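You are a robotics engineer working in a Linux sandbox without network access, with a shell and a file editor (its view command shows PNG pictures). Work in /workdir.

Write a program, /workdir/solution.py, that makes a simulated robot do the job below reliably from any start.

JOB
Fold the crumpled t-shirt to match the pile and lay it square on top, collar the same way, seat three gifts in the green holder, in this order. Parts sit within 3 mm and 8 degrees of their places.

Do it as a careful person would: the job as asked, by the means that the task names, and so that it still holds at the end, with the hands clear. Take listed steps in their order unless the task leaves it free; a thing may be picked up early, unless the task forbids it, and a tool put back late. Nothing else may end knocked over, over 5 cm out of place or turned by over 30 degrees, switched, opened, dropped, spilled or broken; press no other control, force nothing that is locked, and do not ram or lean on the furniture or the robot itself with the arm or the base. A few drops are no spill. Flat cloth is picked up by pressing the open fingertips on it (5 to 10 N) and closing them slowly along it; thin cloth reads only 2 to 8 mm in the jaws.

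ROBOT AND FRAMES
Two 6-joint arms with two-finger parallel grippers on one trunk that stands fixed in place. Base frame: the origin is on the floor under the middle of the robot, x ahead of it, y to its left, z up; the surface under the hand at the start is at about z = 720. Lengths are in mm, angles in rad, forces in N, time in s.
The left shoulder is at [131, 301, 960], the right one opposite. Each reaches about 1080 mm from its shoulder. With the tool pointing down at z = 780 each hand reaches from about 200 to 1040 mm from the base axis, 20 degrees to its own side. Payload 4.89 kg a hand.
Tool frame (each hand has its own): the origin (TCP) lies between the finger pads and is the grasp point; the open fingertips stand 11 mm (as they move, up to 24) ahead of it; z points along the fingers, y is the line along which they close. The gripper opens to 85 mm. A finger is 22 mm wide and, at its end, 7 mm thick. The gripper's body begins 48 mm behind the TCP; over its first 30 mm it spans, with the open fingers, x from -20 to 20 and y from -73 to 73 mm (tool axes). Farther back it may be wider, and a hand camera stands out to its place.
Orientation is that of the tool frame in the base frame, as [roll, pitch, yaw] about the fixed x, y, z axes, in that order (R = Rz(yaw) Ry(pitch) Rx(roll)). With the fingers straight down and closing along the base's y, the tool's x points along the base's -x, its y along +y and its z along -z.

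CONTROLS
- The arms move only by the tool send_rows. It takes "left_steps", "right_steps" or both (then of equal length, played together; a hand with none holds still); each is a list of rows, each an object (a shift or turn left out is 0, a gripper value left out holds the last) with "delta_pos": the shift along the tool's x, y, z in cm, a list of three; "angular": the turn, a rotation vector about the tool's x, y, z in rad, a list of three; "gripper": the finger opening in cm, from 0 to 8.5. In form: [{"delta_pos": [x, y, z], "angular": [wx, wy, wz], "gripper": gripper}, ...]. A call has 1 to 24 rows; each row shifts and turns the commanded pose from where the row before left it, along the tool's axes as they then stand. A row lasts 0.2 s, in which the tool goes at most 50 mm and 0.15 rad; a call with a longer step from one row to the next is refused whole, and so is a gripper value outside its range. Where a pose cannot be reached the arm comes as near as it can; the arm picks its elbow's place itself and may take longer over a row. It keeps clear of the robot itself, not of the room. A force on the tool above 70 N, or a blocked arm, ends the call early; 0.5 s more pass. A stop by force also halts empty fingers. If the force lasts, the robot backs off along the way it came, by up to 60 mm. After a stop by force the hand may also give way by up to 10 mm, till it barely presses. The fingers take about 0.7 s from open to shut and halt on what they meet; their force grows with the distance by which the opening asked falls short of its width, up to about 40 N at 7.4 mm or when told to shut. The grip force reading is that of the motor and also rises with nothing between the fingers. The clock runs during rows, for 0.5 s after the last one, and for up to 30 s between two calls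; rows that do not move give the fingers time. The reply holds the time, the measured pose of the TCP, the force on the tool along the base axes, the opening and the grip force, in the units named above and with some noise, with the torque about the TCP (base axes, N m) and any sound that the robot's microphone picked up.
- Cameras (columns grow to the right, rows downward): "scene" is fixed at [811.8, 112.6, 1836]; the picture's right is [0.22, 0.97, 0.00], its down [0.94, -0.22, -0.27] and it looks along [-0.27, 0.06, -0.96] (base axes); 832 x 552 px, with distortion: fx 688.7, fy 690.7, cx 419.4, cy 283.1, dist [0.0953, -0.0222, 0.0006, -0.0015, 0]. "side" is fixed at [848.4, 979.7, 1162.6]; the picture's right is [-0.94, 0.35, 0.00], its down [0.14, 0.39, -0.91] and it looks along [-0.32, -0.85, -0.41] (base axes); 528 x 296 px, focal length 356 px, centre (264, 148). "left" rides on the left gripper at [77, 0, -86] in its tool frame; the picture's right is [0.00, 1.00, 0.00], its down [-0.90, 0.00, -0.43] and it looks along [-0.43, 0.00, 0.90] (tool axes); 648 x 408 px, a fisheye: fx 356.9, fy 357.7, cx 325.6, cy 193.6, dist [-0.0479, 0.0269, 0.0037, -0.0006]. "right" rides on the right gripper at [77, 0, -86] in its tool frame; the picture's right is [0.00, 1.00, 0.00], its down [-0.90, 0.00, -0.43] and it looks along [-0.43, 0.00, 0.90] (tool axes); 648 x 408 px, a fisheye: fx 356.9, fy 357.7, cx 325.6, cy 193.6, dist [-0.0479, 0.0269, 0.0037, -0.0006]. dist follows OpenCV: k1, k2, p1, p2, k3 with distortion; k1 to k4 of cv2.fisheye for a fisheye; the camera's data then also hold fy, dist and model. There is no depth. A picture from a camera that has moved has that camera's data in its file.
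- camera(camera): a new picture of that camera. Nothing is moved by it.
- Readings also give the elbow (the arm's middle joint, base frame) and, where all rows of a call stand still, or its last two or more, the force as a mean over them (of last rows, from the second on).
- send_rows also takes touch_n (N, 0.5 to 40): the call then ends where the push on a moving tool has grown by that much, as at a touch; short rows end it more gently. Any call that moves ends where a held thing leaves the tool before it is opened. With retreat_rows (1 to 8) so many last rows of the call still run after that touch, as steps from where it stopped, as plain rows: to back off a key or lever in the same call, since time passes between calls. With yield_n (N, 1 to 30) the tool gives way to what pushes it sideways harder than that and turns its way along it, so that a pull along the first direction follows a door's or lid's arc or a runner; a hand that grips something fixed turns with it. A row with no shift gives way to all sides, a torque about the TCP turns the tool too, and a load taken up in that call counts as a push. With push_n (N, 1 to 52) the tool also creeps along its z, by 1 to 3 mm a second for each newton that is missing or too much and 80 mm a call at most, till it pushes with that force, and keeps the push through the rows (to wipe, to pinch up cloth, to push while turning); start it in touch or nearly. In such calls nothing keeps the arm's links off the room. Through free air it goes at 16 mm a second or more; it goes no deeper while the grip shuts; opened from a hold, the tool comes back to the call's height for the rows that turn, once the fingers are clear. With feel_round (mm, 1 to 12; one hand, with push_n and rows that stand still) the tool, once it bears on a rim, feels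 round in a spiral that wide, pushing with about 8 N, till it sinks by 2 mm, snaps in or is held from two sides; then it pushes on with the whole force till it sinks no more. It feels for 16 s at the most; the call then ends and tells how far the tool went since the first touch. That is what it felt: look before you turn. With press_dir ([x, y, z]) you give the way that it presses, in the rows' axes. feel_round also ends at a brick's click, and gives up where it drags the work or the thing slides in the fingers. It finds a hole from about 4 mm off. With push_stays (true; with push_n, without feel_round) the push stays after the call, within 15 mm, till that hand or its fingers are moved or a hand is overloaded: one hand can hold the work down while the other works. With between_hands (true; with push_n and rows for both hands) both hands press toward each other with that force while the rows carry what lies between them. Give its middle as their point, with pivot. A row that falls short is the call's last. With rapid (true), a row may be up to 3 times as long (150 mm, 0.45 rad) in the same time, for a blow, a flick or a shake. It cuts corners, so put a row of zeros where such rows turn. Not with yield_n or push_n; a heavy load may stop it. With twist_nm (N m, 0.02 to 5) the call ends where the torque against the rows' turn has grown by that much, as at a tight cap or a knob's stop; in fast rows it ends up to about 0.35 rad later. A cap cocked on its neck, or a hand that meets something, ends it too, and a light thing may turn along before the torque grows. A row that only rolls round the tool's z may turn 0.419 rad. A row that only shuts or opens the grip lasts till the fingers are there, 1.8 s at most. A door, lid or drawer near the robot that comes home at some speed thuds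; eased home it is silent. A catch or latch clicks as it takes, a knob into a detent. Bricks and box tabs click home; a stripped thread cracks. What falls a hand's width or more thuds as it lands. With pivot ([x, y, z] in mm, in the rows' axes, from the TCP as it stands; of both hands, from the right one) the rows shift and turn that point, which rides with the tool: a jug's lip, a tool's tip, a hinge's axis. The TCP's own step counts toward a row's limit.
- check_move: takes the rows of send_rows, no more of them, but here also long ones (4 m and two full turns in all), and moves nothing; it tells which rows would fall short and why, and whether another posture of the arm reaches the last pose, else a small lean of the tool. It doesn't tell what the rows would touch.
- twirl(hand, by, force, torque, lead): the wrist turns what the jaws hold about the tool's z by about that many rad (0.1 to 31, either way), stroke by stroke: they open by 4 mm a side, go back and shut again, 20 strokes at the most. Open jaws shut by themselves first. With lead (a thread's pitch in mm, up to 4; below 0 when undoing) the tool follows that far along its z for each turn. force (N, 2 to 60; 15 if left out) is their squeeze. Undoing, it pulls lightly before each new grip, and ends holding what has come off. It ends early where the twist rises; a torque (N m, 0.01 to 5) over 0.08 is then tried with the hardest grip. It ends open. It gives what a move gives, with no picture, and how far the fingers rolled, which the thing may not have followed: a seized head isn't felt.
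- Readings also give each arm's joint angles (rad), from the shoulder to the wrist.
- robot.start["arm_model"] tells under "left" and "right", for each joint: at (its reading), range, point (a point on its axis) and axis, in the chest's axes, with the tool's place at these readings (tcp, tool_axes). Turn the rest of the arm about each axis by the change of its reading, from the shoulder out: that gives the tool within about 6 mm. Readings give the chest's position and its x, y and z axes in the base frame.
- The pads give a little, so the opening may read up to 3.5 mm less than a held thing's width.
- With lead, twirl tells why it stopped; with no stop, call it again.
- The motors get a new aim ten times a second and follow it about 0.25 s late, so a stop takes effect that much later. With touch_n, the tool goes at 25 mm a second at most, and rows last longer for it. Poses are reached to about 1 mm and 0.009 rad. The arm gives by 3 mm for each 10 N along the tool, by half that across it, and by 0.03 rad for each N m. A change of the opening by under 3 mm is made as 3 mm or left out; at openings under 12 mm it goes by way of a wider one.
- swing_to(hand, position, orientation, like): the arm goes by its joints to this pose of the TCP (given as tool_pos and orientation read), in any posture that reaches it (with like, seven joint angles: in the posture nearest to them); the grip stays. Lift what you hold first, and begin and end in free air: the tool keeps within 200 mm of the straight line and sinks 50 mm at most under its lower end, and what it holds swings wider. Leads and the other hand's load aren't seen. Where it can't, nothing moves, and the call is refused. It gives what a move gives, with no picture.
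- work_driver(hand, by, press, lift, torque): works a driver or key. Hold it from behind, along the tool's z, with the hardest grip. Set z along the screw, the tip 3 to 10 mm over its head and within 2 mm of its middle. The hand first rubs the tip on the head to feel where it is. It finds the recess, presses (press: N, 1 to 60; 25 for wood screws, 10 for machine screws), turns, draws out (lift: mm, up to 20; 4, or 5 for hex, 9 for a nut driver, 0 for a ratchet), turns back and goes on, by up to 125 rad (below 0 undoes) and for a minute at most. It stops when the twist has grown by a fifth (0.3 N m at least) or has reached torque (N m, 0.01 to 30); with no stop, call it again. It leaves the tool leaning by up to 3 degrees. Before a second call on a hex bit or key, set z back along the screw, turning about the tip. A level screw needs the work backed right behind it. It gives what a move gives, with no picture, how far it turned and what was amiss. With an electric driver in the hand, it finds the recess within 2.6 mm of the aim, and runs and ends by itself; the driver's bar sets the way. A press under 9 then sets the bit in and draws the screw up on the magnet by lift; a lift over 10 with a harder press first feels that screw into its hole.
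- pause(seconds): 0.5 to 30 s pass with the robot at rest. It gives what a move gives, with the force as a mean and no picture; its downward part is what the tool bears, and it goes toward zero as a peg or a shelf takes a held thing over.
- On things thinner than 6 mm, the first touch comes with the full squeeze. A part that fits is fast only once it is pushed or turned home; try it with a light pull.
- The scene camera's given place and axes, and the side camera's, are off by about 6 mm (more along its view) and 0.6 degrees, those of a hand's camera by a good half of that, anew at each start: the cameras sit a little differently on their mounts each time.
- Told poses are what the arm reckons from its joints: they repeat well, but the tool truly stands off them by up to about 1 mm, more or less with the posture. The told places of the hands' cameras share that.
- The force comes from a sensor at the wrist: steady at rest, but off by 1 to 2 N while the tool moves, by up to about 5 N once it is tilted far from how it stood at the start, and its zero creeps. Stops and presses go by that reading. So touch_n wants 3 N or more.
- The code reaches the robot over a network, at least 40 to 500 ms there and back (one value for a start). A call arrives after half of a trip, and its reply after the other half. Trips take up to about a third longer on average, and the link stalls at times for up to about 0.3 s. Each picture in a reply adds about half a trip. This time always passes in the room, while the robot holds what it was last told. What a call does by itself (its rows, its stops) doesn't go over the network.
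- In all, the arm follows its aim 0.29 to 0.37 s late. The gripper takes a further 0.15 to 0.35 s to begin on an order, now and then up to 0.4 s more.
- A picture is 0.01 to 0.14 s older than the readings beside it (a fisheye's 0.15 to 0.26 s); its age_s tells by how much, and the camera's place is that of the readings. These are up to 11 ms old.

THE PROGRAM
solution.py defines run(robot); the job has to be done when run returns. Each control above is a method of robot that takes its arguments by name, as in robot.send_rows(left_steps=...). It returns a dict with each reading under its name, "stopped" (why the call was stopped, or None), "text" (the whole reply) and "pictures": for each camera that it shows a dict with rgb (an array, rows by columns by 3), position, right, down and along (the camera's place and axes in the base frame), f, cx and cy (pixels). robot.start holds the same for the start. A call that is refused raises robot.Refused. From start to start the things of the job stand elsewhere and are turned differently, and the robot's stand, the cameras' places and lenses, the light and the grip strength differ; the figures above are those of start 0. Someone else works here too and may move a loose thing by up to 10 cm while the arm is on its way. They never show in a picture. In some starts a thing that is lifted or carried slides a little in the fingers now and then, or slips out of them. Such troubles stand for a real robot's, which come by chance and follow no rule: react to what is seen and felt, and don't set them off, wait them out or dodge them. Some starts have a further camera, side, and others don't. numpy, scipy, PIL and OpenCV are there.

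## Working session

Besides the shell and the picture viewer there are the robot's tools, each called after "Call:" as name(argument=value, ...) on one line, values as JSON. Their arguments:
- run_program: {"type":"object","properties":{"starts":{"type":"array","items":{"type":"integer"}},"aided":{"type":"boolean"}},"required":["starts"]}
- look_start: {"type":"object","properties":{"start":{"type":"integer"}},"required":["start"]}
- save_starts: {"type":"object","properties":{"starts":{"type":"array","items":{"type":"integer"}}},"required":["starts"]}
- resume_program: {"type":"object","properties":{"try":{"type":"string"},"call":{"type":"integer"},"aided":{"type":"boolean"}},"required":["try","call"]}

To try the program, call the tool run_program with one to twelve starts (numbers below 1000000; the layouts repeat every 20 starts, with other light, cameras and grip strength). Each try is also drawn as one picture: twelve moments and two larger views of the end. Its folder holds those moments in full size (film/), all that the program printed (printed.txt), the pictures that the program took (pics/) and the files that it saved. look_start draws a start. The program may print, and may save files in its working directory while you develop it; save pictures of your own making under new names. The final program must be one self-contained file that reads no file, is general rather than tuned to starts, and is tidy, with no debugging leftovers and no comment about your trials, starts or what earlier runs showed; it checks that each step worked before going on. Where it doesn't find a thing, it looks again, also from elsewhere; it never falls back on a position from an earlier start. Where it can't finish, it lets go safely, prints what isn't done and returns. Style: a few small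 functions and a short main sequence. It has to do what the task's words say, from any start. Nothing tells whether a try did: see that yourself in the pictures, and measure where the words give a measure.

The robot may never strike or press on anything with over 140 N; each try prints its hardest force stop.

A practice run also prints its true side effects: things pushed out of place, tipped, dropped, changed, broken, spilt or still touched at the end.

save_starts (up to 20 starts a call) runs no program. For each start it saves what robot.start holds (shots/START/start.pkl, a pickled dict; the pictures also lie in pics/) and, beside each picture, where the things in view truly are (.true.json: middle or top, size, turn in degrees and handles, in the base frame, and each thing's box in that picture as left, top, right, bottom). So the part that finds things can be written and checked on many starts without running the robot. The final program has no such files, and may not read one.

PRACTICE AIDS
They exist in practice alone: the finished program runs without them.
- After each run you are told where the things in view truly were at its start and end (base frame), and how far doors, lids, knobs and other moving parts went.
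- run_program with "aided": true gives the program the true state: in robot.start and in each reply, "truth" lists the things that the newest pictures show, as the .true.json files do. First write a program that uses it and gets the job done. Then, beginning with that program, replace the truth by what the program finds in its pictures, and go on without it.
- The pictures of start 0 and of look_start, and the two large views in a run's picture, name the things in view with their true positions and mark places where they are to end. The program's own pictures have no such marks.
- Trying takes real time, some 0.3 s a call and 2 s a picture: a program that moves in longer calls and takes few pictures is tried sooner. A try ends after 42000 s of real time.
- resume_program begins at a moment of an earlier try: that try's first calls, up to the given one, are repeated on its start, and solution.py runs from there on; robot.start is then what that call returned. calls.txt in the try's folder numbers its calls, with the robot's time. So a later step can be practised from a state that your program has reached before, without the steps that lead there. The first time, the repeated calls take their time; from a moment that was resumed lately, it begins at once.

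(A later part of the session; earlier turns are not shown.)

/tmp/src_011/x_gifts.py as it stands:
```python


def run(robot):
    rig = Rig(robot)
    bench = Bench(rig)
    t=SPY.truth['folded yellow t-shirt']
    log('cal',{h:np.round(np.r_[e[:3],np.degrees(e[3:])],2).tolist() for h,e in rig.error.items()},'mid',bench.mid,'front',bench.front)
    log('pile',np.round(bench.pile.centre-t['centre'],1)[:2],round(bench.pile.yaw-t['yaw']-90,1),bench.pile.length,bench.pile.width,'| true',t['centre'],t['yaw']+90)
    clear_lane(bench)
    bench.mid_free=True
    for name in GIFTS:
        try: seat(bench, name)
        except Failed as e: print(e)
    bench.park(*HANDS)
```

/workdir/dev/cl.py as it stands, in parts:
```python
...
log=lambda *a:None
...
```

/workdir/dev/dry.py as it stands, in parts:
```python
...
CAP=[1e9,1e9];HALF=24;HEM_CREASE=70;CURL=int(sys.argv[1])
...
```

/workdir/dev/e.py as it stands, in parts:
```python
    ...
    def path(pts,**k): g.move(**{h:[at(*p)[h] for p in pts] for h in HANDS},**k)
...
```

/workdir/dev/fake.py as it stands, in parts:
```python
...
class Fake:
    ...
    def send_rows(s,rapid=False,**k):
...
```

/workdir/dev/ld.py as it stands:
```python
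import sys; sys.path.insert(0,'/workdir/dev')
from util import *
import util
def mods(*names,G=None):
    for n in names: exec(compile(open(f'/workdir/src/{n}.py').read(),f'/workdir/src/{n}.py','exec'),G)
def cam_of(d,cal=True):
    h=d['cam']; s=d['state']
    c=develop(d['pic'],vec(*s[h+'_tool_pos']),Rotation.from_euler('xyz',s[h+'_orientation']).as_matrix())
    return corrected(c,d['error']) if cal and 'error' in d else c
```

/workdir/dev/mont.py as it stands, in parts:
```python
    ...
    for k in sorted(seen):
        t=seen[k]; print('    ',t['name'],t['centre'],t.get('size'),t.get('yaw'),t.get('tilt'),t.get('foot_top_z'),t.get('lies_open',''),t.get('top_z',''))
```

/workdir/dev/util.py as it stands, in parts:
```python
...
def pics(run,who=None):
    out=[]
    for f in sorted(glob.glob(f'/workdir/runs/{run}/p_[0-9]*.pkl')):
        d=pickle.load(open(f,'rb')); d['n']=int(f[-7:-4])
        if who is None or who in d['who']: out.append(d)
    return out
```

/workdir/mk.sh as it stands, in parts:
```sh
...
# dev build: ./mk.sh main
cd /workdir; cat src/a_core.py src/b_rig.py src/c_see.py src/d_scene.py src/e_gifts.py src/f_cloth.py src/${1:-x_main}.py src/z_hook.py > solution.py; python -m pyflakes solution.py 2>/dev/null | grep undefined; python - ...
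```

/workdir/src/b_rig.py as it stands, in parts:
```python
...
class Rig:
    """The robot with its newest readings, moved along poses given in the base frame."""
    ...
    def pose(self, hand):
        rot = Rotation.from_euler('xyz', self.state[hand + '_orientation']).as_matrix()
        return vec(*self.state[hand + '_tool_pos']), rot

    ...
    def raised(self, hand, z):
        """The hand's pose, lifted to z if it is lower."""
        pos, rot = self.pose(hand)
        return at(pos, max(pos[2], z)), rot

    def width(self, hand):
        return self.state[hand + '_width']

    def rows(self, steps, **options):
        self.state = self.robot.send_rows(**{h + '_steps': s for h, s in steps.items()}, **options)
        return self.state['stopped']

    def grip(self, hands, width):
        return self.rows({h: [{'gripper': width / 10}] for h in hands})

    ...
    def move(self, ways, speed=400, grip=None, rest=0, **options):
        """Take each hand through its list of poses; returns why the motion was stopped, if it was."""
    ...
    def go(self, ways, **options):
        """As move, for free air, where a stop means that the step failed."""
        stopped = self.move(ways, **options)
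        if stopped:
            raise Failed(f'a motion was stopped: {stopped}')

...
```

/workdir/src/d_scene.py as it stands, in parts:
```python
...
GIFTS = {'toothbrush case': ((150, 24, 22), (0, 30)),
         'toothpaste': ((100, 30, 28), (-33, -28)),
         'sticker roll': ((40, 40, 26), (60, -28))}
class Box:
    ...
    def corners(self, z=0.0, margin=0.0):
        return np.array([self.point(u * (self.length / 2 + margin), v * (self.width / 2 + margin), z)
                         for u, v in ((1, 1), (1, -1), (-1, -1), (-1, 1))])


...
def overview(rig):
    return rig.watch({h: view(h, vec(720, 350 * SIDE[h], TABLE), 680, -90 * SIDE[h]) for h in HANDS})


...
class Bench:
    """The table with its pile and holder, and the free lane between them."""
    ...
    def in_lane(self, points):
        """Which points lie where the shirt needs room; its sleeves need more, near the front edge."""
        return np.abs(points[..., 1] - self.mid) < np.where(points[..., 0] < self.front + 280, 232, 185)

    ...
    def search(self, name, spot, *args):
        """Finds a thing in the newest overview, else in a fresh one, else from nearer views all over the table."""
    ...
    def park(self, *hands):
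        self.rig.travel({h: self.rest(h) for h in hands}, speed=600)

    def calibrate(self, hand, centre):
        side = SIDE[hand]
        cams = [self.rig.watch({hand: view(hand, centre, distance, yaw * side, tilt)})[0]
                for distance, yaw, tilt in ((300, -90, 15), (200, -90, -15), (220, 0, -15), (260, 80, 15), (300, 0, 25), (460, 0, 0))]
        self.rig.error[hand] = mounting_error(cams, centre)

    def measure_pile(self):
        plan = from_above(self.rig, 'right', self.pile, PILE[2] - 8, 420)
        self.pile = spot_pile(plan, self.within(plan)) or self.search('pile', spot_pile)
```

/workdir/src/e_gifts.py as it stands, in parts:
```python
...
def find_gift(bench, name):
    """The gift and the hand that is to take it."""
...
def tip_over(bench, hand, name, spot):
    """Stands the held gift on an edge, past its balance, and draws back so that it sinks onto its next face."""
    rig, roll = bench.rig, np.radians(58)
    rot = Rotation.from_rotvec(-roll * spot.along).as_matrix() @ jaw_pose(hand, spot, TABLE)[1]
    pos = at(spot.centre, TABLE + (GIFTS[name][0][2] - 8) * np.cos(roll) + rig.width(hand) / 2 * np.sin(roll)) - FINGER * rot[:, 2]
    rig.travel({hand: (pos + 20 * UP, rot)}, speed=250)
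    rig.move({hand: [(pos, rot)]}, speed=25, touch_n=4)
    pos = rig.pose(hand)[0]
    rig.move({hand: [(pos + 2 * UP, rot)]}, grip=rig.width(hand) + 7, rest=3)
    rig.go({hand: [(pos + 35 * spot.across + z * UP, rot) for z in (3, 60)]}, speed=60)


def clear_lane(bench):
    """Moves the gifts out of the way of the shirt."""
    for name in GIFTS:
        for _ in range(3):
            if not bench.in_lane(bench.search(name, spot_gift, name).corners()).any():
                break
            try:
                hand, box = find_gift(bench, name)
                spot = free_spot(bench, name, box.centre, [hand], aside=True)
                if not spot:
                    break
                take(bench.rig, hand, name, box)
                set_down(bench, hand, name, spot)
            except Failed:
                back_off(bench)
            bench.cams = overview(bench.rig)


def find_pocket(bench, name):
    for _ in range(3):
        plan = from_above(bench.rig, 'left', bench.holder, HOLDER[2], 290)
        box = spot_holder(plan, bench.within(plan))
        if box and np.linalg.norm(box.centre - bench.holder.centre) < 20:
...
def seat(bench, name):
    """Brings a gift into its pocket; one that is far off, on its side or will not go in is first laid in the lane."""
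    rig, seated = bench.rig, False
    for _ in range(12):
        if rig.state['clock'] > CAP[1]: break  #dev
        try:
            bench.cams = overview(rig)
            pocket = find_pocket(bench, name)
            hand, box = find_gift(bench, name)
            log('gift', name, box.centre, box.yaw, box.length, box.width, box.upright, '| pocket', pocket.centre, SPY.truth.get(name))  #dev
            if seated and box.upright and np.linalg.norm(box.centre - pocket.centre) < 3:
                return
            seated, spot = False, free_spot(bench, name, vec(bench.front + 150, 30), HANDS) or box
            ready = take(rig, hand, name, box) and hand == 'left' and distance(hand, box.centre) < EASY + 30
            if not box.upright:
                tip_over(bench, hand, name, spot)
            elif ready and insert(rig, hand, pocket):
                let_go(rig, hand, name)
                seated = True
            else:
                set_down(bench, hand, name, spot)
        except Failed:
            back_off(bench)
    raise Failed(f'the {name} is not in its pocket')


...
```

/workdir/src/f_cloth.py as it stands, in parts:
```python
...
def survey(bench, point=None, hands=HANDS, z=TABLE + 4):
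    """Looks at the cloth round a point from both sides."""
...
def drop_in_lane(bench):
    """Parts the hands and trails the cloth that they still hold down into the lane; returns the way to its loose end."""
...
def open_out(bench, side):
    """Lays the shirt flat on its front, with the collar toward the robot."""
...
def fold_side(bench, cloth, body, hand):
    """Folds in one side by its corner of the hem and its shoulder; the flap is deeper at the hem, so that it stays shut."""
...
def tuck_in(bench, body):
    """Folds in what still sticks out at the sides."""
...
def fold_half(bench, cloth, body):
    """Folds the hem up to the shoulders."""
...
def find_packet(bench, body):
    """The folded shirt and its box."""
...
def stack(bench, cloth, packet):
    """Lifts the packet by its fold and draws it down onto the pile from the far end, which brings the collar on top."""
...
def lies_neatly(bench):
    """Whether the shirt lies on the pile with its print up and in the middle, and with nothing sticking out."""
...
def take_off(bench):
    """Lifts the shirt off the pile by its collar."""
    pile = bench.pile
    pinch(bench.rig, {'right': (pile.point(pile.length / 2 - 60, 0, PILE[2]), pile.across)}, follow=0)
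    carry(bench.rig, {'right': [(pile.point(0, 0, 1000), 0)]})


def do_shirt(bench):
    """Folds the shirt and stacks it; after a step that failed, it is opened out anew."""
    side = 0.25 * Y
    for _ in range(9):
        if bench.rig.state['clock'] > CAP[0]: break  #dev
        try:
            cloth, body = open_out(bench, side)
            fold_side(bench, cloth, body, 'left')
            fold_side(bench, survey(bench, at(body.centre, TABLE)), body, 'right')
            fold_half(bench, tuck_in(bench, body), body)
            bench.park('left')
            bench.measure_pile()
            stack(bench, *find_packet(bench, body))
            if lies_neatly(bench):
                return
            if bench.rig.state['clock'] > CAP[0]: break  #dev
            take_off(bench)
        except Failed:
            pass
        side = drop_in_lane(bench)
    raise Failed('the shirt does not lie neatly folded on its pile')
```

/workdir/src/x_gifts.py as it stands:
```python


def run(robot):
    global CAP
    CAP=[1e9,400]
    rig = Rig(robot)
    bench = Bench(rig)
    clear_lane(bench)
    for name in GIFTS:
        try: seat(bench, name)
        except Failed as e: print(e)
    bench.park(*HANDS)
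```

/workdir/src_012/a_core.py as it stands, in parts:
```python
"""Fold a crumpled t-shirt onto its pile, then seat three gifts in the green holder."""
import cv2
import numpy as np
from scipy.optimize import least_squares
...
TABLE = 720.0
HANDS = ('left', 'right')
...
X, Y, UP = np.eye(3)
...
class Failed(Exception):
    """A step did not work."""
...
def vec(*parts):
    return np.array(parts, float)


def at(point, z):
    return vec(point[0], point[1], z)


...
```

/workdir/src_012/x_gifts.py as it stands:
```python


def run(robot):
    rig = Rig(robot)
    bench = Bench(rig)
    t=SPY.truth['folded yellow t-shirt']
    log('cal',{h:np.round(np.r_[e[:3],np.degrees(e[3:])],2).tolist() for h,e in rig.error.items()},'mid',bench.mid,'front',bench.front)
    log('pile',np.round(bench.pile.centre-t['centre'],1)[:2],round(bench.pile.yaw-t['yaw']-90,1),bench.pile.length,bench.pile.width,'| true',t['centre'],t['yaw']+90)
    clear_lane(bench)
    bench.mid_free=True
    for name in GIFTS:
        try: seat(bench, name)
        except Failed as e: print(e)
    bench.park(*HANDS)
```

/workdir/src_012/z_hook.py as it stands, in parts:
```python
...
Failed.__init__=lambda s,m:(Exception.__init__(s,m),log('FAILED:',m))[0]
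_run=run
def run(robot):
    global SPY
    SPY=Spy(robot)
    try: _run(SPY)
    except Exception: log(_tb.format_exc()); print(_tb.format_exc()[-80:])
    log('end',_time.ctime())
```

Call:
run_program(starts=[171,191,160,165], aided=true)

```text
start 171: the program ran to its end; ended at 406 s after 197 calls; force stops 0; side effects: none; picture: runs/013_start171/film.png
truly, at the start (base frame, mm): yellow t-shirt middle [757.0, -95.0, 742.0], its own corners (two of the hem, then the upper outer ends) [[706.0, -118.0, 723.0], [761.0, -89.0, 722.0], [789.0, -156.0, 721.0], [713.0, 21.0, 721.0]], the middle of its top edge [802.0, -59.0, 722.0], 22% lying open; toothbrush case middle [562.0, 295.0, 732.0], turned -93.0 degrees; toothpaste middle [695.0, 272.0, 742.0], turned -90.0 degrees; sticker roll middle [553.0, -352.0, 737.0], turned 41.0 degrees; folded yellow t-shirt middle [788.0, -445.0, 759.0], turned -89.0 degrees; t-shirt board middle [740.0, -442.0, 724.0], turned -90.0 degrees; gift board middle [740.0, 272.0, 724.0], turned -90.0 degrees; folded yellow t-shirt middle [786.0, -442.0, 738.0], turned -91.0 degrees; gift holder middle [820.0, 272.0, 735.0], turned -90.0 degrees
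truly, at the end (base frame, mm): yellow t-shirt middle [757.0, -95.0, 742.0], its own corners (two of the hem, then the upper outer ends) [[706.0, -118.0, 723.0], [761.0, -89.0, 722.0], [789.0, -156.0, 721.0], [713.0, 21.0, 721.0]], the middle of its top edge [802.0, -59.0, 722.0], 22% lying open; toothbrush case middle [850.0, 271.0, 744.0], turned -90.0 degrees; toothpaste middle [792.0, 304.0, 747.0], turned -90.0 degrees; sticker roll middle [792.0, 212.0, 746.0], turned 42.0 degrees; folded yellow t-shirt middle [788.0, -445.0, 759.0], turned -89.0 degrees; t-shirt board middle [740.0, -442.0, 724.0], turned -90.0 degrees; folded yellow t-shirt middle [786.0, -442.0, 738.0], turned -91.0 degrees

start 191: the program ran to its end; ended at 436 s after 210 calls; force stops 0; side effects: none; picture: runs/013_start191/film.png
truly, at the start (base frame, mm): yellow t-shirt middle [757.0, -95.0, 742.0], its own corners (two of the hem, then the upper outer ends) [[706.0, -118.0, 723.0], [761.0, -89.0, 722.0], [789.0, -156.0, 721.0], [713.0, 21.0, 721.0]], the middle of its top edge [802.0, -59.0, 722.0], 22% lying open; toothbrush case middle [562.0, 295.0, 732.0], turned -93.0 degrees; toothpaste middle [695.0, 272.0, 742.0], turned -90.0 degrees; sticker roll middle [553.0, -352.0, 737.0], turned 41.0 degrees; gift board middle [740.0, 272.0, 724.0], turned -90.0 degrees; gift holder middle [820.0, 272.0, 735.0], turned -90.0 degrees
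truly, at the end (base frame, mm): yellow t-shirt middle [757.0, -95.0, 742.0], its own corners (two of the hem, then the upper outer ends) [[706.0, -118.0, 723.0], [761.0, -89.0, 722.0], [789.0, -156.0, 721.0], [713.0, 21.0, 721.0]], the middle of its top edge [802.0, -59.0, 722.0], 22% lying open; toothbrush case middle [850.0, 271.0, 744.0], turned -90.0 degrees; toothpaste middle [791.0, 305.0, 747.0], turned -90.0 degrees; sticker roll middle [791.0, 211.0, 746.0], turned 44.0 degrees; folded yellow t-shirt middle [788.0, -445.0, 759.0], turned -89.0 degrees; t-shirt board middle [740.0, -442.0, 724.0], turned -90.0 degrees; folded yellow t-shirt middle [786.0, -442.0, 738.0], turned -91.0 degrees
the sticker roll is not in its pocket

start 160: the program ran to its end; ended at 309 s after 150 calls; force stops 0; side effects: none; picture: runs/013_start160/film.png
truly, at the start (base frame, mm): yellow t-shirt middle [757.0, 105.0, 742.0], its own corners (two of the hem, then the upper outer ends) [[706.0, 82.0, 723.0], [761.0, 111.0, 722.0], [790.0, 44.0, 721.0], [713.0, 221.0, 721.0]], the middle of its top edge [803.0, 141.0, 722.0], 22% lying open; toothbrush case middle [598.0, 380.0, 739.0], turned 86.0 degrees; toothpaste middle [723.0, 502.0, 742.0], turned 99.0 degrees; sticker roll middle [590.0, -321.0, 738.0], turned 52.0 degrees; gift board middle [740.0, 472.0, 724.0], turned -90.0 degrees; t-shirt board middle [771.0, -234.0, 724.0], turned -90.0 degrees; folded yellow t-shirt middle [819.0, -237.0, 759.0], turned -89.0 degrees; folded yellow t-shirt middle [817.0, -233.0, 738.0], turned -91.0 degrees; gift holder middle [820.0, 472.0, 735.0], turned -90.0 degrees
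truly, at the end (base frame, mm): yellow t-shirt middle [757.0, 105.0, 742.0], its own corners (two of the hem, then the upper outer ends) [[706.0, 82.0, 723.0], [761.0, 111.0, 722.0], [790.0, 44.0, 721.0], [713.0, 221.0, 721.0]], the middle of its top edge [803.0, 141.0, 722.0], 22% lying open; toothbrush case middle [850.0, 471.0, 744.0], turned 90.0 degrees; toothpaste middle [792.0, 504.0, 747.0], turned 90.0 degrees; sticker roll middle [792.0, 411.0, 746.0], turned 51.0 degrees; gift board middle [740.0, 472.0, 724.0], turned -90.0 degrees; gift holder middle [820.0, 471.0, 735.0], turned -90.0 degrees

start 165: the program ran to its end; ended at 158 s after 102 calls; force stops 0; side effects: none; picture: runs/013_start165/film.png
truly, at the start (base frame, mm): yellow t-shirt middle [657.0, 105.0, 742.0], its own corners (two of the hem, then the upper outer ends) [[606.0, 82.0, 723.0], [661.0, 111.0, 722.0], [690.0, 44.0, 721.0], [613.0, 221.0, 721.0]], the middle of its top edge [703.0, 141.0, 722.0], 22% lying open; toothbrush case middle [476.0, 464.0, 737.0], turned -117.0 degrees; toothpaste middle [595.0, 472.0, 742.0], turned -90.0 degrees; sticker roll middle [602.0, -194.0, 741.0], turned 124.0 degrees; gift board middle [640.0, 472.0, 724.0], turned -90.0 degrees; gift holder middle [720.0, 472.0, 735.0], turned -90.0 degrees
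truly, at the end (base frame, mm): yellow t-shirt middle [657.0, 106.0, 741.0], its own corners (two of the hem, then the upper outer ends) [[606.0, 82.0, 723.0], [661.0, 111.0, 722.0], [690.0, 44.0, 721.0], [613.0, 221.0, 721.0]], the middle of its top edge [703.0, 141.0, 722.0], 22% lying open; toothbrush case middle [750.0, 471.0, 744.0], turned -90.0 degrees; toothpaste middle [692.0, 505.0, 747.0], turned -90.0 degrees; sticker roll middle [692.0, 411.0, 746.0], turned 35.0 degrees; gift board middle [640.0, 472.0, 724.0], turned -90.0 degrees
truly, parts that move: sliding glass door slides from 0 (shut) to 1150 (open) mm: 1150 at the start, 1150 to 1150 on the way, 1150 at the end
```

```bash
cd /workdir; for s in 171 191 160; do echo == $s; grep "^gift\|FAILED\|^foot\|tip_over\|left the tool" runs/013_start$s/log.txt | sed "s/'name': '[a-z ]*', //; s/'size': \[[^]]*\], //; s/| pocket \[[^]]*\]//; s/'foot_top_z'//; s/seat\///; s/'centre': //" | cut -c1-200; done
```

```text
== 171
gift toothbrush case [562.8 294.5   0. ] 87.7 142.1 20.4 False  {[562.0, 295.0, 732.0], 'yaw': -93.0, 'tilt': 90, : [720.0, 744.0]}
foot 720.8
#42 tip_over T85 c78.0  L[614 62 770] F[-1 -2 -1] w22.1 g17
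#43 tip_over T87 c80.4  L[612 62 750] F[-1 -2 2] w22.1 g17
#44 tip_over T89 c82.2  L[612 62 751] F[0 -2 1] w28.8 g0
#45 tip_over T92 c85.2  L[577 62 809] F[-1 -2 -1] w29.2 g0
gift toothbrush case [630.1  62.6   0. ] 89.2 140.4 21.9 False  {[629.0, 62.0, 731.0], 'yaw': -91.0, 'tilt': 180, : [720.0, 742.0]}
foot 718.9
#58 tip_over T120 c113.8  L[559 30 770] F[-2 -2 -1] w24.0 g21
#59 tip_over T123 c116.1  L[558 30 750] F[-2 -2 -1] w24.0 g21
#60 tip_over T124 c117.9  L[558 30 753] F[-1 -1 -1] w31.2 g0
#61 tip_over T127 c120.9  L[523 29 810] F[-1 -2 -1] w31.2 g0
gift toothbrush case [594.8  28.5   0. ] 90.0 141.0 21.4 False  {[594.0, 29.0, 731.0], 'yaw': -90.0, 'tilt': 180, : [720.0, 742.0]}
foot 718.9
#74 tip_over T150 c146.8 stopped in row 6 (left hand): the held thing left the tool; the commanded pose is now the  L[604 46 849] F[-0 -2 0] w17.6 g0
FAILED: a motion was stopped: stopped in row 6 (left hand): the held thing left the tool; the commanded pose is now the measured one
gift toothbrush case [597.3  32.7   0. ] 88.6 140.4 22.2 False  {[596.0, 33.0, 731.0], 'yaw': -91.0, 'tilt': 180, : [720.0, 742.0]}
foot 718.9
#89 tip_over T183 c180.8  L[815 66 770] F[-1 -2 -1] w24.0 g21
#90 tip_over T186 c182.9  L[814 64 751] F[-2 -2 -2] w24.0 g21 !! the left forearm leant on something, up to 6 N
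#91 tip_over T188 c184.8  L[815 64 752] F[-2 -2 -1] w31.2 g0 !! the left forearm leant on something, up to 8 N
#92 tip_over T191 c187.8  L[779 64 811] F[-0 -2 -2] w31.2 g0
gift toothbrush case [827.7  65.4   0. ] 90.6 140.2 20.2 False  {[829.0, 64.0, 732.0], 'yaw': -90.0, 'tilt': 90, : [720.0, 744.0]}
foot 718.8
#105 tip_over T220 c215.6  L[610 57 769] F[-1 -2 -2] w22.1 g21
#106 tip_over T222 c217.8  L[610 57 749] F[-1 -2 -1] w22.1 g20
#107 tip_over T224 c219.6  L[609 57 752] F[-1 -1 1] w28.8 g0
#108 tip_over T227 c222.6  L[574 57 809] F[-1 -2 -2] w29.2 g0
gift toothbrush case [622.6  56.1   0. ] 90.1 140.4 22.0 True  {[622.0, 56.0, 731.0], 'yaw': -90.0, 'tilt': 0, : [720.0, 742.0]}
foot 718.7
gift toothbrush case [850.6 271.7   0. ] 90.3 148.1 22.6 True  {[850.0, 271.0, 744.0], 'yaw': -90.0, 'tilt': 0, : [733.0, 755.0]}
gift toothpaste [695.7 271.6   0. ] 90.1 99.8 22.3 True  {[695.0, 272.0, 742.0], 'yaw': -90.0, 'tilt': 0, : [728.0, 756.0]}
foot 725.7
gift toothpaste [792.6 304.3   0. ] 90.4 101.4 22.6 True  {[792.0, 304.0, 747.0], 'yaw': -90.0, 'tilt': 0, : [733.0, 761.0]}
gift sticker roll [ 550.5 -352.1    0. ] 0 33.6 33.0 True  {[553.0, -352.0, 737.0], 'yaw': 41.0, 'tilt': 14, : [718.0, 757.0]}
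foot 718.1
gift sticker roll [683.8  55.7   0. ] 0 33.0 32.6 True  {[683.0, 56.0, 733.0], 'yaw': 131.0, 'tilt': 0, : [720.0, 746.0]}
foot 718.8
gift sticker roll [793.  212.5   0. ] 0 34.8 34.6 True  {[792.0, 212.0, 746.0], 'yaw': 42.0, 'tilt': 0, : [733.0, 759.0]}
== 191
gift toothbrush case [561.7 294.9   0. ] 87.3 141.9 19.8 False  {[562.0, 295.0, 732.0], 'yaw': -93.0, 'tilt': 90, : [720.0, 744.0]}
foot 720.7
#42 tip_over T83 c77.3  L[610 59 770] F[0 0 2] w22.0 g28
#43 tip_over T85 c79.7  L[609 59 750] F[1 -1 2] w22.0 g29
#44 tip_over T87 c81.4  L[609 59 752] F[0 -0 2] w28.7 g0
#45 tip_over T89 c84.5  L[574 60 809] F[0 0 1] w28.7 g0
gift toothbrush case [626.2  59.9   0. ] 89.2 140.3 21.8 False  {[630.0, 59.0, 735.0], 'yaw': -90.0, 'tilt': 151, : [720.0, 751.0]}
foot 718.6
#58 tip_over T119 c113.5  L[555 30 770] F[0 -0 2] w24.1 g42
#59 tip_over T122 c116.0  L[554 30 750] F[0 0 2] w24.1 g42
#60 tip_over T124 c117.8  L[554 30 752] F[0 -0 2] w30.7 g0
#61 tip_over T126 c120.9  L[520 30 810] F[-0 -0 2] w30.7 g0
gift toothbrush case [587.6  29.3   0. ] 89.9 139.9 22.1 False  {[589.0, 29.0, 731.0], 'yaw': -90.0, 'tilt': 180, : [720.0, 742.0]}
foot 718.5
#74 tip_over T155 c149.6  L[617 71 771] F[0 -0 2] w24.1 g41
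#75 tip_over T158 c151.9  L[616 72 751] F[1 -0 2] w24.1 g42
#76 tip_over T159 c153.7  L[616 72 752] F[0 0 2] w30.7 g0
#77 tip_over T162 c156.7  L[582 72 811] F[0 0 2] w30.7 g0
gift toothbrush case [649.8  72.5   0. ] 90.0 140.9 21.6 False  {[651.0, 72.0, 731.0], 'yaw': -90.0, 'tilt': 180, : [720.0, 742.0]}
foot 718.5
#92 tip_over T194 c187.8  L[580 30 771] F[0 -0 2] w24.1 g42
#93 tip_over T197 c190.2  L[580 30 750] F[0 -0 3] w24.1 g42
#94 tip_over T199 c192.0  L[580 30 752] F[0 0 2] w30.7 g0
#95 tip_over T202 c195.0  L[544 30 809] F[0 -0 2] w30.7 g0
gift toothbrush case [590.6  29.4   0. ] 90.9 141.6 19.7 False  {[591.0, 29.0, 732.0], 'yaw': -89.0, 'tilt': 90, : [720.0, 744.0]}
foot 718.7
#108 tip_over T230 c223.6  L[617 72 770] F[0 -0 3] w22.0 g28
#109 tip_over T233 c226.0  L[617 72 750] F[0 -0 2] w22.0 g28
#110 tip_over T235 c227.9  L[617 72 751] F[-0 -1 2] w28.7 g0
#111 tip_over T237 c230.9  L[582 72 810] F[-0 -1 2] w28.7 g0
gift toothbrush case [650.8  70.5   0. ] 90.2 142.5 19.4 False  {[652.0, 71.0, 732.0], 'yaw': -90.0, 'tilt': 90, : [720.0, 744.0]}
foot 718.5
#126 tip_over T268 c261.5  L[582 30 770] F[0 -0 2] w22.0 g28
#127 tip_over T271 c263.9  L[582 30 749] F[1 -0 2] w22.0 g28
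#128 tip_over T273 c265.6  L[582 30 752] F[1 0 1] w28.7 g0
#129 tip_over T276 c268.8  L[546 30 809] F[1 -0 2] w28.7 g0
gift toothbrush case [594.4  31.5   0. ] 89.4 139.8 22.2 True  {[595.0, 31.0, 731.0], 'yaw': -91.0, 'tilt': 0, : [720.0, 742.0]}
foot 718.2
gift toothbrush case [849.5 270.9   0. ] 89.9 147.6 22.8 True  {[850.0, 271.0, 744.0], 'yaw': -90.0, 'tilt': 0, : [733.0, 755.0]}
gift toothpaste [694.  271.4   0. ] 90.1 100.1 21.9 True  {[695.0, 272.0, 742.0], 'yaw': -90.0, 'tilt': 0, : [728.0, 756.0]}
foot 725.3
gift toothpaste [790.7 305.4   0. ] 90.3 101.7 22.6 True  {[791.0, 305.0, 747.0], 'yaw': -90.0, 'tilt': 0, : [733.0, 761.0]}
gift sticker roll [ 550.  -353.2    0. ] 0 33.6 33.3 True  {[553.0, -352.0, 737.0], 'yaw': 41.0, 'tilt': 14, : [718.0, 757.0]}
foot 718.1
gift sticker roll [680.3  58.4   0. ] 0 32.7 32.6 True  {[681.0, 58.0, 733.0], 'yaw': 132.0, 'tilt': 0, : [720.0, 746.0]}
foot 717.2
FAILED: the sticker roll is not in its pocket
== 160
foot 726.8
gift toothbrush case [648.5 463.4   0. ] 90.0 144.1 20.9 True  {[649.0, 463.0, 739.0], 'yaw': 90.0, 'tilt': 0, : [728.0, 750.0]}
foot 726.7
gift toothbrush case [850.  472.2   0. ] 90.2 147.4 23.5 True  {[850.0, 471.0, 744.0], 'yaw': 90.0, 'tilt': 0, : [733.0, 755.0]}
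gift toothpaste [722.8 502.8   0. ] 98.8 100.3 22.2 True  {[723.0, 502.0, 742.0], 'yaw': 99.0, 'tilt': 0, : [728.0, 756.0]}
foot 725.9
gift toothpaste [791.7 506.    0. ] 89.4 101.0 21.4 True  {[792.0, 504.0, 747.0], 'yaw': 90.0, 'tilt': 0, : [733.0, 761.0]}
gift sticker roll [ 587.3 -320.8    0. ] 0 33.6 32.7 True  {[590.0, -321.0, 738.0], 'yaw': 52.0, 'tilt': 17, : [718.0, 759.0]}
foot 718.0
gift sticker roll [651.   13.3   0. ] 0 33.1 32.7 True  {[651.0, 13.0, 733.0], 'yaw': 143.0, 'tilt': 0, : [720.0, 746.0]}
foot 718.6
gift sticker roll [792.  411.4   0. ] 0 35.2 34.9 True  {[792.0, 411.0, 746.0], 'yaw': 51.0, 'tilt': 0, : [733.0, 759.0]}
```

```bash
cd /workdir; python - <<'E'
def sub(path,a,b):
    s=open(path).read(); assert s.count(a)==1,(path,a,s.count(a)); open(path,'w').write(s.replace(a,b))
f='src/e_gifts.py'
sub(f,'''    rig.move({hand: [(pos, rot)]}, speed=25, touch_n=4)
    pos = rig.pose(hand)[0]
    rig.move({hand: [(pos + 2 * UP, rot)]}, grip=rig.width(hand) + 7, rest=3)
    rig.go({hand: [(pos + 35 * spot.across + z * UP, rot) for z in (3, 60)]}, speed=60)
''','''    rig.move({hand: [(pos - 5 * UP, rot)]}, speed=15, touch_n=4)
    pos = rig.pose(hand)[0]
    rig.move({hand: [(pos + back * spot.across + z * UP, rot) for back, z in ((10, 1), (32, 3))]}, speed=25, grip=rig.width(hand) + 5)
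    rig.go({hand: [rig.raised(hand, TABLE + 90)]})
''')
sub(f,"vec(bench.front + 150, 30)","vec(bench.front + 120, 30)")
sub(f,"for _ in range(12):","for _ in range(16):")
E
sed -i 's/CAP=\[1e9,400\]/CAP=[1e9,300]/; s/for name in GIFTS:/for name in list(GIFTS)[:1]:/' src/x_gifts.py; ./mk.sh x_gifts
```

```text
(no output)
```

Call:
run_program(starts=[211,231,251], aided=true)

```text
start 211: the program ran to its end; ended at 226 s after 127 calls; force stops 0; side effects: none; picture: runs/014_start211/film.png
truly, at the start (base frame, mm): yellow t-shirt middle [757.0, -95.0, 742.0], its own corners (two of the hem, then the upper outer ends) [[706.0, -118.0, 723.0], [761.0, -89.0, 722.0], [789.0, -156.0, 721.0], [713.0, 21.0, 721.0]], the middle of its top edge [802.0, -59.0, 722.0], 22% lying open; toothbrush case middle [562.0, 295.0, 732.0], turned -93.0 degrees; toothpaste middle [695.0, 272.0, 742.0], turned -90.0 degrees; sticker roll middle [553.0, -352.0, 737.0], turned 41.0 degrees; gift board middle [740.0, 272.0, 724.0], turned -90.0 degrees; gift holder middle [820.0, 272.0, 735.0], turned -90.0 degrees
truly, at the end (base frame, mm): yellow t-shirt middle [757.0, -95.0, 742.0], its own corners (two of the hem, then the upper outer ends) [[706.0, -118.0, 723.0], [761.0, -89.0, 722.0], [789.0, -156.0, 721.0], [713.0, 21.0, 721.0]], the middle of its top edge [802.0, -59.0, 722.0], 22% lying open; toothbrush case middle [850.0, 272.0, 744.0], turned -90.0 degrees; toothpaste middle [695.0, 272.0, 742.0], turned -90.0 degrees; sticker roll middle [553.0, -352.0, 737.0], turned 41.0 degrees; folded yellow t-shirt middle [788.0, -445.0, 759.0], turned -89.0 degrees; t-shirt board middle [740.0, -442.0, 724.0], turned -90.0 degrees; folded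 yellow t-shirt middle [786.0, -442.0, 738.0], turned -91.0 degrees

start 231: the program ran to its end; ended at 172 s after 102 calls; force stops 0; side effects: none; picture: runs/014_start231/film.png
truly, at the start (base frame, mm): yellow t-shirt middle [757.0, -95.0, 742.0], its own corners (two of the hem, then the upper outer ends) [[706.0, -118.0, 723.0], [761.0, -89.0, 722.0], [789.0, -156.0, 721.0], [713.0, 21.0, 721.0]], the middle of its top edge [802.0, -59.0, 722.0], 22% lying open; toothbrush case middle [562.0, 295.0, 732.0], turned -93.0 degrees; toothpaste middle [695.0, 272.0, 742.0], turned -90.0 degrees; sticker roll middle [553.0, -352.0, 737.0], turned 41.0 degrees; gift board middle [740.0, 272.0, 724.0], turned -90.0 degrees; gift holder middle [820.0, 272.0, 735.0], turned -90.0 degrees
truly, at the end (base frame, mm): yellow t-shirt middle [757.0, -95.0, 742.0], its own corners (two of the hem, then the upper outer ends) [[706.0, -118.0, 723.0], [761.0, -89.0, 722.0], [789.0, -156.0, 721.0], [713.0, 21.0, 721.0]], the middle of its top edge [802.0, -59.0, 722.0], 22% lying open; toothbrush case middle [851.0, 271.0, 744.0], turned -90.0 degrees; toothpaste middle [695.0, 272.0, 742.0], turned -90.0 degrees; sticker roll middle [553.0, -352.0, 737.0], turned 41.0 degrees; folded yellow t-shirt middle [788.0, -445.0, 759.0], turned -89.0 degrees; t-shirt board middle [740.0, -442.0, 724.0], turned -90.0 degrees; folded yellow t-shirt middle [786.0, -442.0, 738.0], turned -91.0 degrees

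start 251: the program ran to its end; ended at 201 s after 104 calls; force stops 0; side effects: none; picture: runs/014_start251/film.png
truly, at the start (base frame, mm): yellow t-shirt middle [757.0, -95.0, 742.0], its own corners (two of the hem, then the upper outer ends) [[706.0, -118.0, 723.0], [761.0, -89.0, 722.0], [789.0, -156.0, 721.0], [713.0, 21.0, 721.0]], the middle of its top edge [802.0, -59.0, 722.0], 22% lying open; toothbrush case middle [562.0, 295.0, 732.0], turned -93.0 degrees; toothpaste middle [695.0, 272.0, 742.0], turned -90.0 degrees; sticker roll middle [553.0, -352.0, 737.0], turned 41.0 degrees; gift board middle [740.0, 272.0, 724.0], turned -90.0 degrees
truly, at the end (base frame, mm): yellow t-shirt middle [757.0, -95.0, 742.0], its own corners (two of the hem, then the upper outer ends) [[706.0, -118.0, 723.0], [761.0, -89.0, 722.0], [789.0, -156.0, 721.0], [713.0, 21.0, 721.0]], the middle of its top edge [802.0, -59.0, 722.0], 22% lying open; toothbrush case middle [850.0, 271.0, 744.0], turned -90.0 degrees; toothpaste middle [695.0, 272.0, 742.0], turned -90.0 degrees; sticker roll middle [553.0, -352.0, 737.0], turned 41.0 degrees; folded yellow t-shirt middle [788.0, -445.0, 759.0], turned -89.0 degrees; t-shirt board middle [740.0, -442.0, 724.0], turned -90.0 degrees; folded yellow t-shirt middle [786.0, -442.0, 738.0], turned -91.0 degrees
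```

```bash
cd /workdir; for s in 211 231 251; do echo == $s; grep "^gift\|FAILED\|leant\|left the tool" runs/014_start$s/log.txt | sed "s/'name': '[a-z ]*', //; s/'size': \[[^]]*\], //; s/| pocket \[[^]]*\]//; s/'foot_top_z'//; s/seat\///; s/'centre': //" | cut -c1-200; done; grep tip_over runs/014_start211/log.txt | head -8 | cut -c1-200
```

```text
== 211
gift toothbrush case [561.8 295.1   0. ] 87.3 141.8 20.3 False  {[562.0, 295.0, 732.0], 'yaw': -93.0, 'tilt': 90, : [720.0, 744.0]}
gift toothbrush case [612.6  30.3   0. ] 90.5 140.7 22.2 False  {[613.0, 30.0, 731.0], 'yaw': -89.0, 'tilt': 180, : [720.0, 742.0]}
gift toothbrush case [ 596.2 -124.2    0. ] 89.8 143.3 19.5 False  {[597.0, -123.0, 732.0], 'yaw': -90.0, 'tilt': 90, : [720.0, 744.0]}
#74 tip_over T135 c127.4 stopped in row 5 (left hand): the held thing left the tool; the commanded pose is now the  L[598 -92 851] F[0 -1 0] w17.3 g0
FAILED: a motion was stopped: stopped in row 5 (left hand): the held thing left the tool; the commanded pose is now the measured one
gift toothbrush case [ 594.5 -125.9    0. ] 89.1 142.2 20.3 False  {[595.0, -125.0, 732.0], 'yaw': -91.0, 'tilt': 90, : [720.0, 744.0]}
gift toothbrush case [619.3  56.2   0. ] 89.4 140.8 22.2 True  {[620.0, 55.0, 731.0], 'yaw': -90.0, 'tilt': 0, : [720.0, 742.0]}
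gift toothbrush case [849.6 272.3   0. ] 90.1 148.5 22.8 True  {[850.0, 272.0, 744.0], 'yaw': -90.0, 'tilt': 0, : [733.0, 755.0]}
== 231
gift toothbrush case [563.4 294.1   0. ] 87.5 142.1 19.9 False  {[562.0, 295.0, 732.0], 'yaw': -93.0, 'tilt': 90, : [720.0, 744.0]}
gift toothbrush case [627.5  49.8   0. ] 89.5 141.2 21.9 False  {[627.0, 50.0, 731.0], 'yaw': -91.0, 'tilt': 180, : [720.0, 742.0]}
gift toothbrush case [ 603.  -106.7    0. ] 90.1 141.8 19.8 False  {[602.0, -106.0, 732.0], 'yaw': -90.0, 'tilt': 90, : [720.0, 744.0]}
gift toothbrush case [632.8  69.3   0. ] 90.7 141.2 22.0 True  {[632.0, 70.0, 731.0], 'yaw': -89.0, 'tilt': 0, : [720.0, 742.0]}
gift toothbrush case [852.3 269.7   0. ] 90.2 148.7 22.4 True  {[851.0, 271.0, 744.0], 'yaw': -90.0, 'tilt': 0, : [733.0, 755.0]}
== 251
gift toothbrush case [561.4 294.    0. ] 87.4 142.4 19.6 False  {[562.0, 295.0, 732.0], 'yaw': -93.0, 'tilt': 90, : [720.0, 744.0]}
gift toothbrush case [626.2  50.    0. ] 89.5 140.8 22.0 False  {[627.0, 50.0, 731.0], 'yaw': -91.0, 'tilt': 180, : [720.0, 742.0]}
gift toothbrush case [566.9 -89.6   0. ] 90.8 141.9 20.6 False  {[568.0, -89.0, 732.0], 'yaw': -89.0, 'tilt': 90, : [720.0, 744.0]}
gift toothbrush case [619.2  50.5   0. ] 89.3 140.7 22.0 True  {[620.0, 51.0, 731.0], 'yaw': -91.0, 'tilt': 0, : [720.0, 742.0]}
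gift toothbrush case [849.4 270.7   0. ] 90.2 146.8 22.8 True  {[850.0, 271.0, 744.0], 'yaw': -90.0, 'tilt': 0, : [733.0, 755.0]}
#42 seat/tip_over T73 c66.5  L[600 30 770] F[0 -0 0] w22.0 g24
#43 seat/tip_over T77 c69.3 stopped in row 11 (left hand): the force on the tool changed by as much as was asked; the  L[599 30 750] F[1 -1 1] w22.0 g24
#44 seat/tip_over T79 c71.9  L[566 30 753] F[1 0 0] w27.2 g0
#45 seat/tip_over T80 c72.8  L[566 30 810] F[1 -1 -0] w27.2 g0
#58 seat/tip_over T103 c97.8  L[586 -122 770] F[1 -0 -0] w23.9 g38
#59 seat/tip_over T106 c100.7 stopped in row 11 (left hand): the force on the tool changed by as much as was asked; the  L[586 -124 749] F[1 -1 1] w23.9 g38
#60 seat/tip_over T109 c103.2  L[554 -123 752] F[1 -1 0] w28.8 g0
#61 seat/tip_over T110 c104.2  L[554 -123 810] F[1 -1 1] w28.8 g0
```

```bash
cd /workdir; cat > dev/moved.py <<'E'
exec(open('/workdir/dev/cl.py').read())
for run in sorted(glob.glob('/workdir/runs/0*_start*')):
    run=os.path.basename(run)
    if not os.path.exists(f'/workdir/runs/{run}/log.txt'): continue
    L=open(f'/workdir/runs/{run}/log.txt').read()
    calls={int(m[1]):m[2] for m in re.finditer(r'^#(\d+) (\S*)',L,re.M)}
    last={};out=[]
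    try: ds=pics(run,'')
    except Exception as e: continue
    for d in ds:
        T=d.get('truth') or {}
        if not isinstance(T,dict): continue
        for k,t in T.items():
            if k in('yellow t-shirt',) or 'centre' not in t: continue
            c=np.array(t['centre'])
            if k in last and np.linalg.norm(c-last[k][0])>18:
                between=' '.join(calls.get(n,'') for n in range(last[k][1],d['n']+1))
                if not re.search(r'/take\b|lower|tip_over|insert|set_down|let_go',between): out.append((last[k][1],d['n'],d['who'][-28:],k[:12],last[k][0].tolist(),(c-last[k][0]).tolist()))
            if k not in last or np.linalg.norm(c-last[k][0])>0: last[k]=(c,d['n'])
            elif d['n']-last[k][1]>14: last[k]=(c,d['n']-14)
    if out: print(run,out)
E
timeout 500 python dev/moved.py | cut -c1-420 | tail -30; ls runs | wc -l
```

```text
012_start142 [(49, 72, 'hirt/open_out/lay_out/survey', 'toothbrush c', [580.0, 322.0, 739.0], [-9.0, 23.0, 0.0])]
107
```

```bash
cd /workdir; python - <<'E'
def sub(path,a,b):
    s=open(path).read(); assert s.count(a)==1,(path,a,s.count(a)); open(path,'w').write(s.replace(a,b))
f='src/a_core.py'
sub(f,'''import cv2
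''','''from contextlib import suppress

import cv2
''')
f='src/b_rig.py'
sub(f,'''        self.state = self.robot.send_rows(**{h + '_steps': s for h, s in steps.items()}, **options)
''','''        try:
            self.state = self.robot.send_rows(**{h + '_steps': s for h, s in steps.items()}, **options)
        except self.robot.Refused as reason:
            raise Failed(f'a motion was refused: {reason}') from reason
''')
f='src/d_scene.py'
sub(f,'''    def calibrate(self, hand, centre):''','''    def back_off(self):
        """Sets down whatever is still held, opens the hands and parks them."""
        rig = self.rig
        for h in HANDS:
            with suppress(Failed):
                if rig.width(h) > 0.8 and rig.state[h + '_grasp_force'] > 4:
                    rig.move({h: [(at(rig.pose(h)[0], TABLE + 30), rig.pose(h)[1])]}, speed=25, touch_n=4)
                rig.grip([h], min(rig.width(h) + 20, 85))
                self.park(h)

    def calibrate(self, hand, centre):''')
f='src/e_gifts.py'
sub(f,'''            if not bench.in_lane(bench.search(name, spot_gift, name).corners()).any():
                break
            try:
                hand, box = find_gift(bench, name)
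''','''            try:
                if not bench.in_lane(bench.search(name, spot_gift, name).corners()).any():
                    break
                hand, box = find_gift(bench, name)
''')
sub(f,'''            except Failed:
                back_off(bench)
            bench.cams''','''            except Failed:
                bench.back_off()
            bench.cams''')
sub(f,'''        except Failed:
            back_off(bench)
    raise Failed(f'the {name} is not in its pocket')


def back_off(bench):
    bench.rig.grip(HANDS, 60)
    bench.park(*HANDS)
''','''        except Failed as reason:
            print(f'Another try at the {name}: {reason}')
            bench.back_off()
    raise Failed(f'the {name} is not in its pocket')
''')
f='src/f_cloth.py'
s=open(f).read(); i=s.index('def do_shirt')
s=s[:i]+'''def fold_and_stack(bench, side):
    cloth, body = open_out(bench, side)
    fold_side(bench, cloth, body, 'left')
    fold_side(bench, survey(bench, at(body.centre, TABLE)), body, 'right')
    fold_half(bench, tuck_in(bench, body), body)
    bench.park('left')
    bench.measure_pile()
    stack(bench, *find_packet(bench, body))


def do_shirt(bench, tries=12):
    """Folds the shirt and stacks it; after a step that failed, it is opened out anew."""
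    side = 0.25 * Y
    for number in range(tries):
        if bench.rig.state['clock'] > CAP[0]: break  #dev
        try:
            if number:
                side = drop_in_lane(bench)
                bench.cams = overview(bench.rig)
            clear_lane(bench)
            fold_and_stack(bench, side)
            if lies_neatly(bench):
                return
            if number > tries - 5:
                break
            if bench.rig.state['clock'] > CAP[0]: break  #dev
            print('Another try at the shirt: it does not lie neatly on the pile')
            take_off(bench)
        except Failed as reason:
            print(f'Another try at the shirt: {reason}')
    raise Failed('the shirt does not lie neatly folded on its pile')
'''
open(f,'w').write(s)
E
cat > src/x_final.py <<'E'


# ---------------------------------------------------------------- the job

def run(robot):
    try:
        bench = Bench(Rig(robot))
    except Failed as reason:
        print(f'Nothing is done: {reason}')
        return
    for step, *args in [(do_shirt,)] + [(seat, name) for name in GIFTS]:
        try:
            step(bench, *args)
        except Failed as reason:
            print(f'Not done: {reason}')
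            bench.back_off()
    bench.back_off()
E
python - <<'E'
s=open('/workdir/src/z_hook.py').read()
s=s.replace("_run=run\n","_run=run\nCAP=[560,1200]\n_B=Bench.__init__\ndef _b(s,r):\n    _B(s,r); log('mid',s.mid,'front',s.front,'pile',s.pile.centre,s.pile.yaw)\nBench.__init__=_b\n_print=print\ndef print(*a,**k):\n    if k or not str(a[0]).startswith('Another'): _print(*a,**k)\n")
open('/workdir/src/z_hook.py','w').write(s)
E
cat > mkfinal.sh <<'E'
#!/bin/bash
cd /workdir; cat src/a_core.py src/b_rig.py src/c_see.py src/d_scene.py src/e_gifts.py src/f_cloth.py src/x_final.py | grep -v '#dev' > solution.py; python -m pyflakes solution.py; grep -n 'log(\|SPY\|CAP\b' solution.py | grep -v 'np.log('; wc -l solution.py
E
chmod +x mkfinal.sh; ./mkfinal.sh; ./mk.sh x_final
sed -i 's/^CAP=.*/CAP=[1e9,1e9]; clear_lane=lambda b:None/' dev/dry.py; timeout 570 python dev/dry.py 2>&1 | grep -v "take_off" | cut -c1-170 | tail -50
```

```text
1015 solution.py
far 120 tilt 0 hang 202 half 63 0 front 525.0 mid 124 yc 106.0 clock 169
1 front 425.0 mid -66 yc -94.0 clock 169
2 front 475.0 mid 14 yc -45.0 clock 168
far 120 tilt 0 hang 202 half 63 3 front 475.0 mid 47 yc 6.0 clock 168
4 front 525.0 mid 40 yc 6.0 clock 168
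far 120 tilt 0 hang 202 half 63 5 front 425.0 mid 130 yc 106.0 clock 169
6 front 525.0 mid 78 yc 5.0 clock 168
far 106 tilt 9 hang 202 half 63 7 front 525.0 mid -3 yc -45.0 clock 168
8 front 525.0 mid 13 yc -45.0 clock 168
far 120 tilt 0 hang 202 half 63 9 front 475.0 mid 6 yc -45.0 clock 168
far 120 tilt 0 hang 202 half 63 10 front 475.0 mid 145 yc 105.0 clock 169
far 106 tilt 18 hang 202 half 63 11 front 525.0 mid -81 yc -95.0 clock 169
far 120 tilt 0 hang 202 half 63 12 front 525.0 mid 131 yc 106.0 clock 169
13 front 525.0 mid 68 yc 5.0 clock 168
far 120 tilt 0 hang 202 half 63 14 front 475.0 mid 163 yc 105.0 clock 169
15 front 525.0 mid 40 yc 5.0 clock 168
16 front 425.0 mid -80 yc -95.0 clock 170
far 106 tilt 18 hang 202 half 63 17 front 425.0 mid -84 yc -95.0 clock 169
18 front 525.0 mid 80 yc 55.0 clock 169
19 front 525.0 mid -29 yc -95.0 clock 168
python3.13: No module named pyflakes
```

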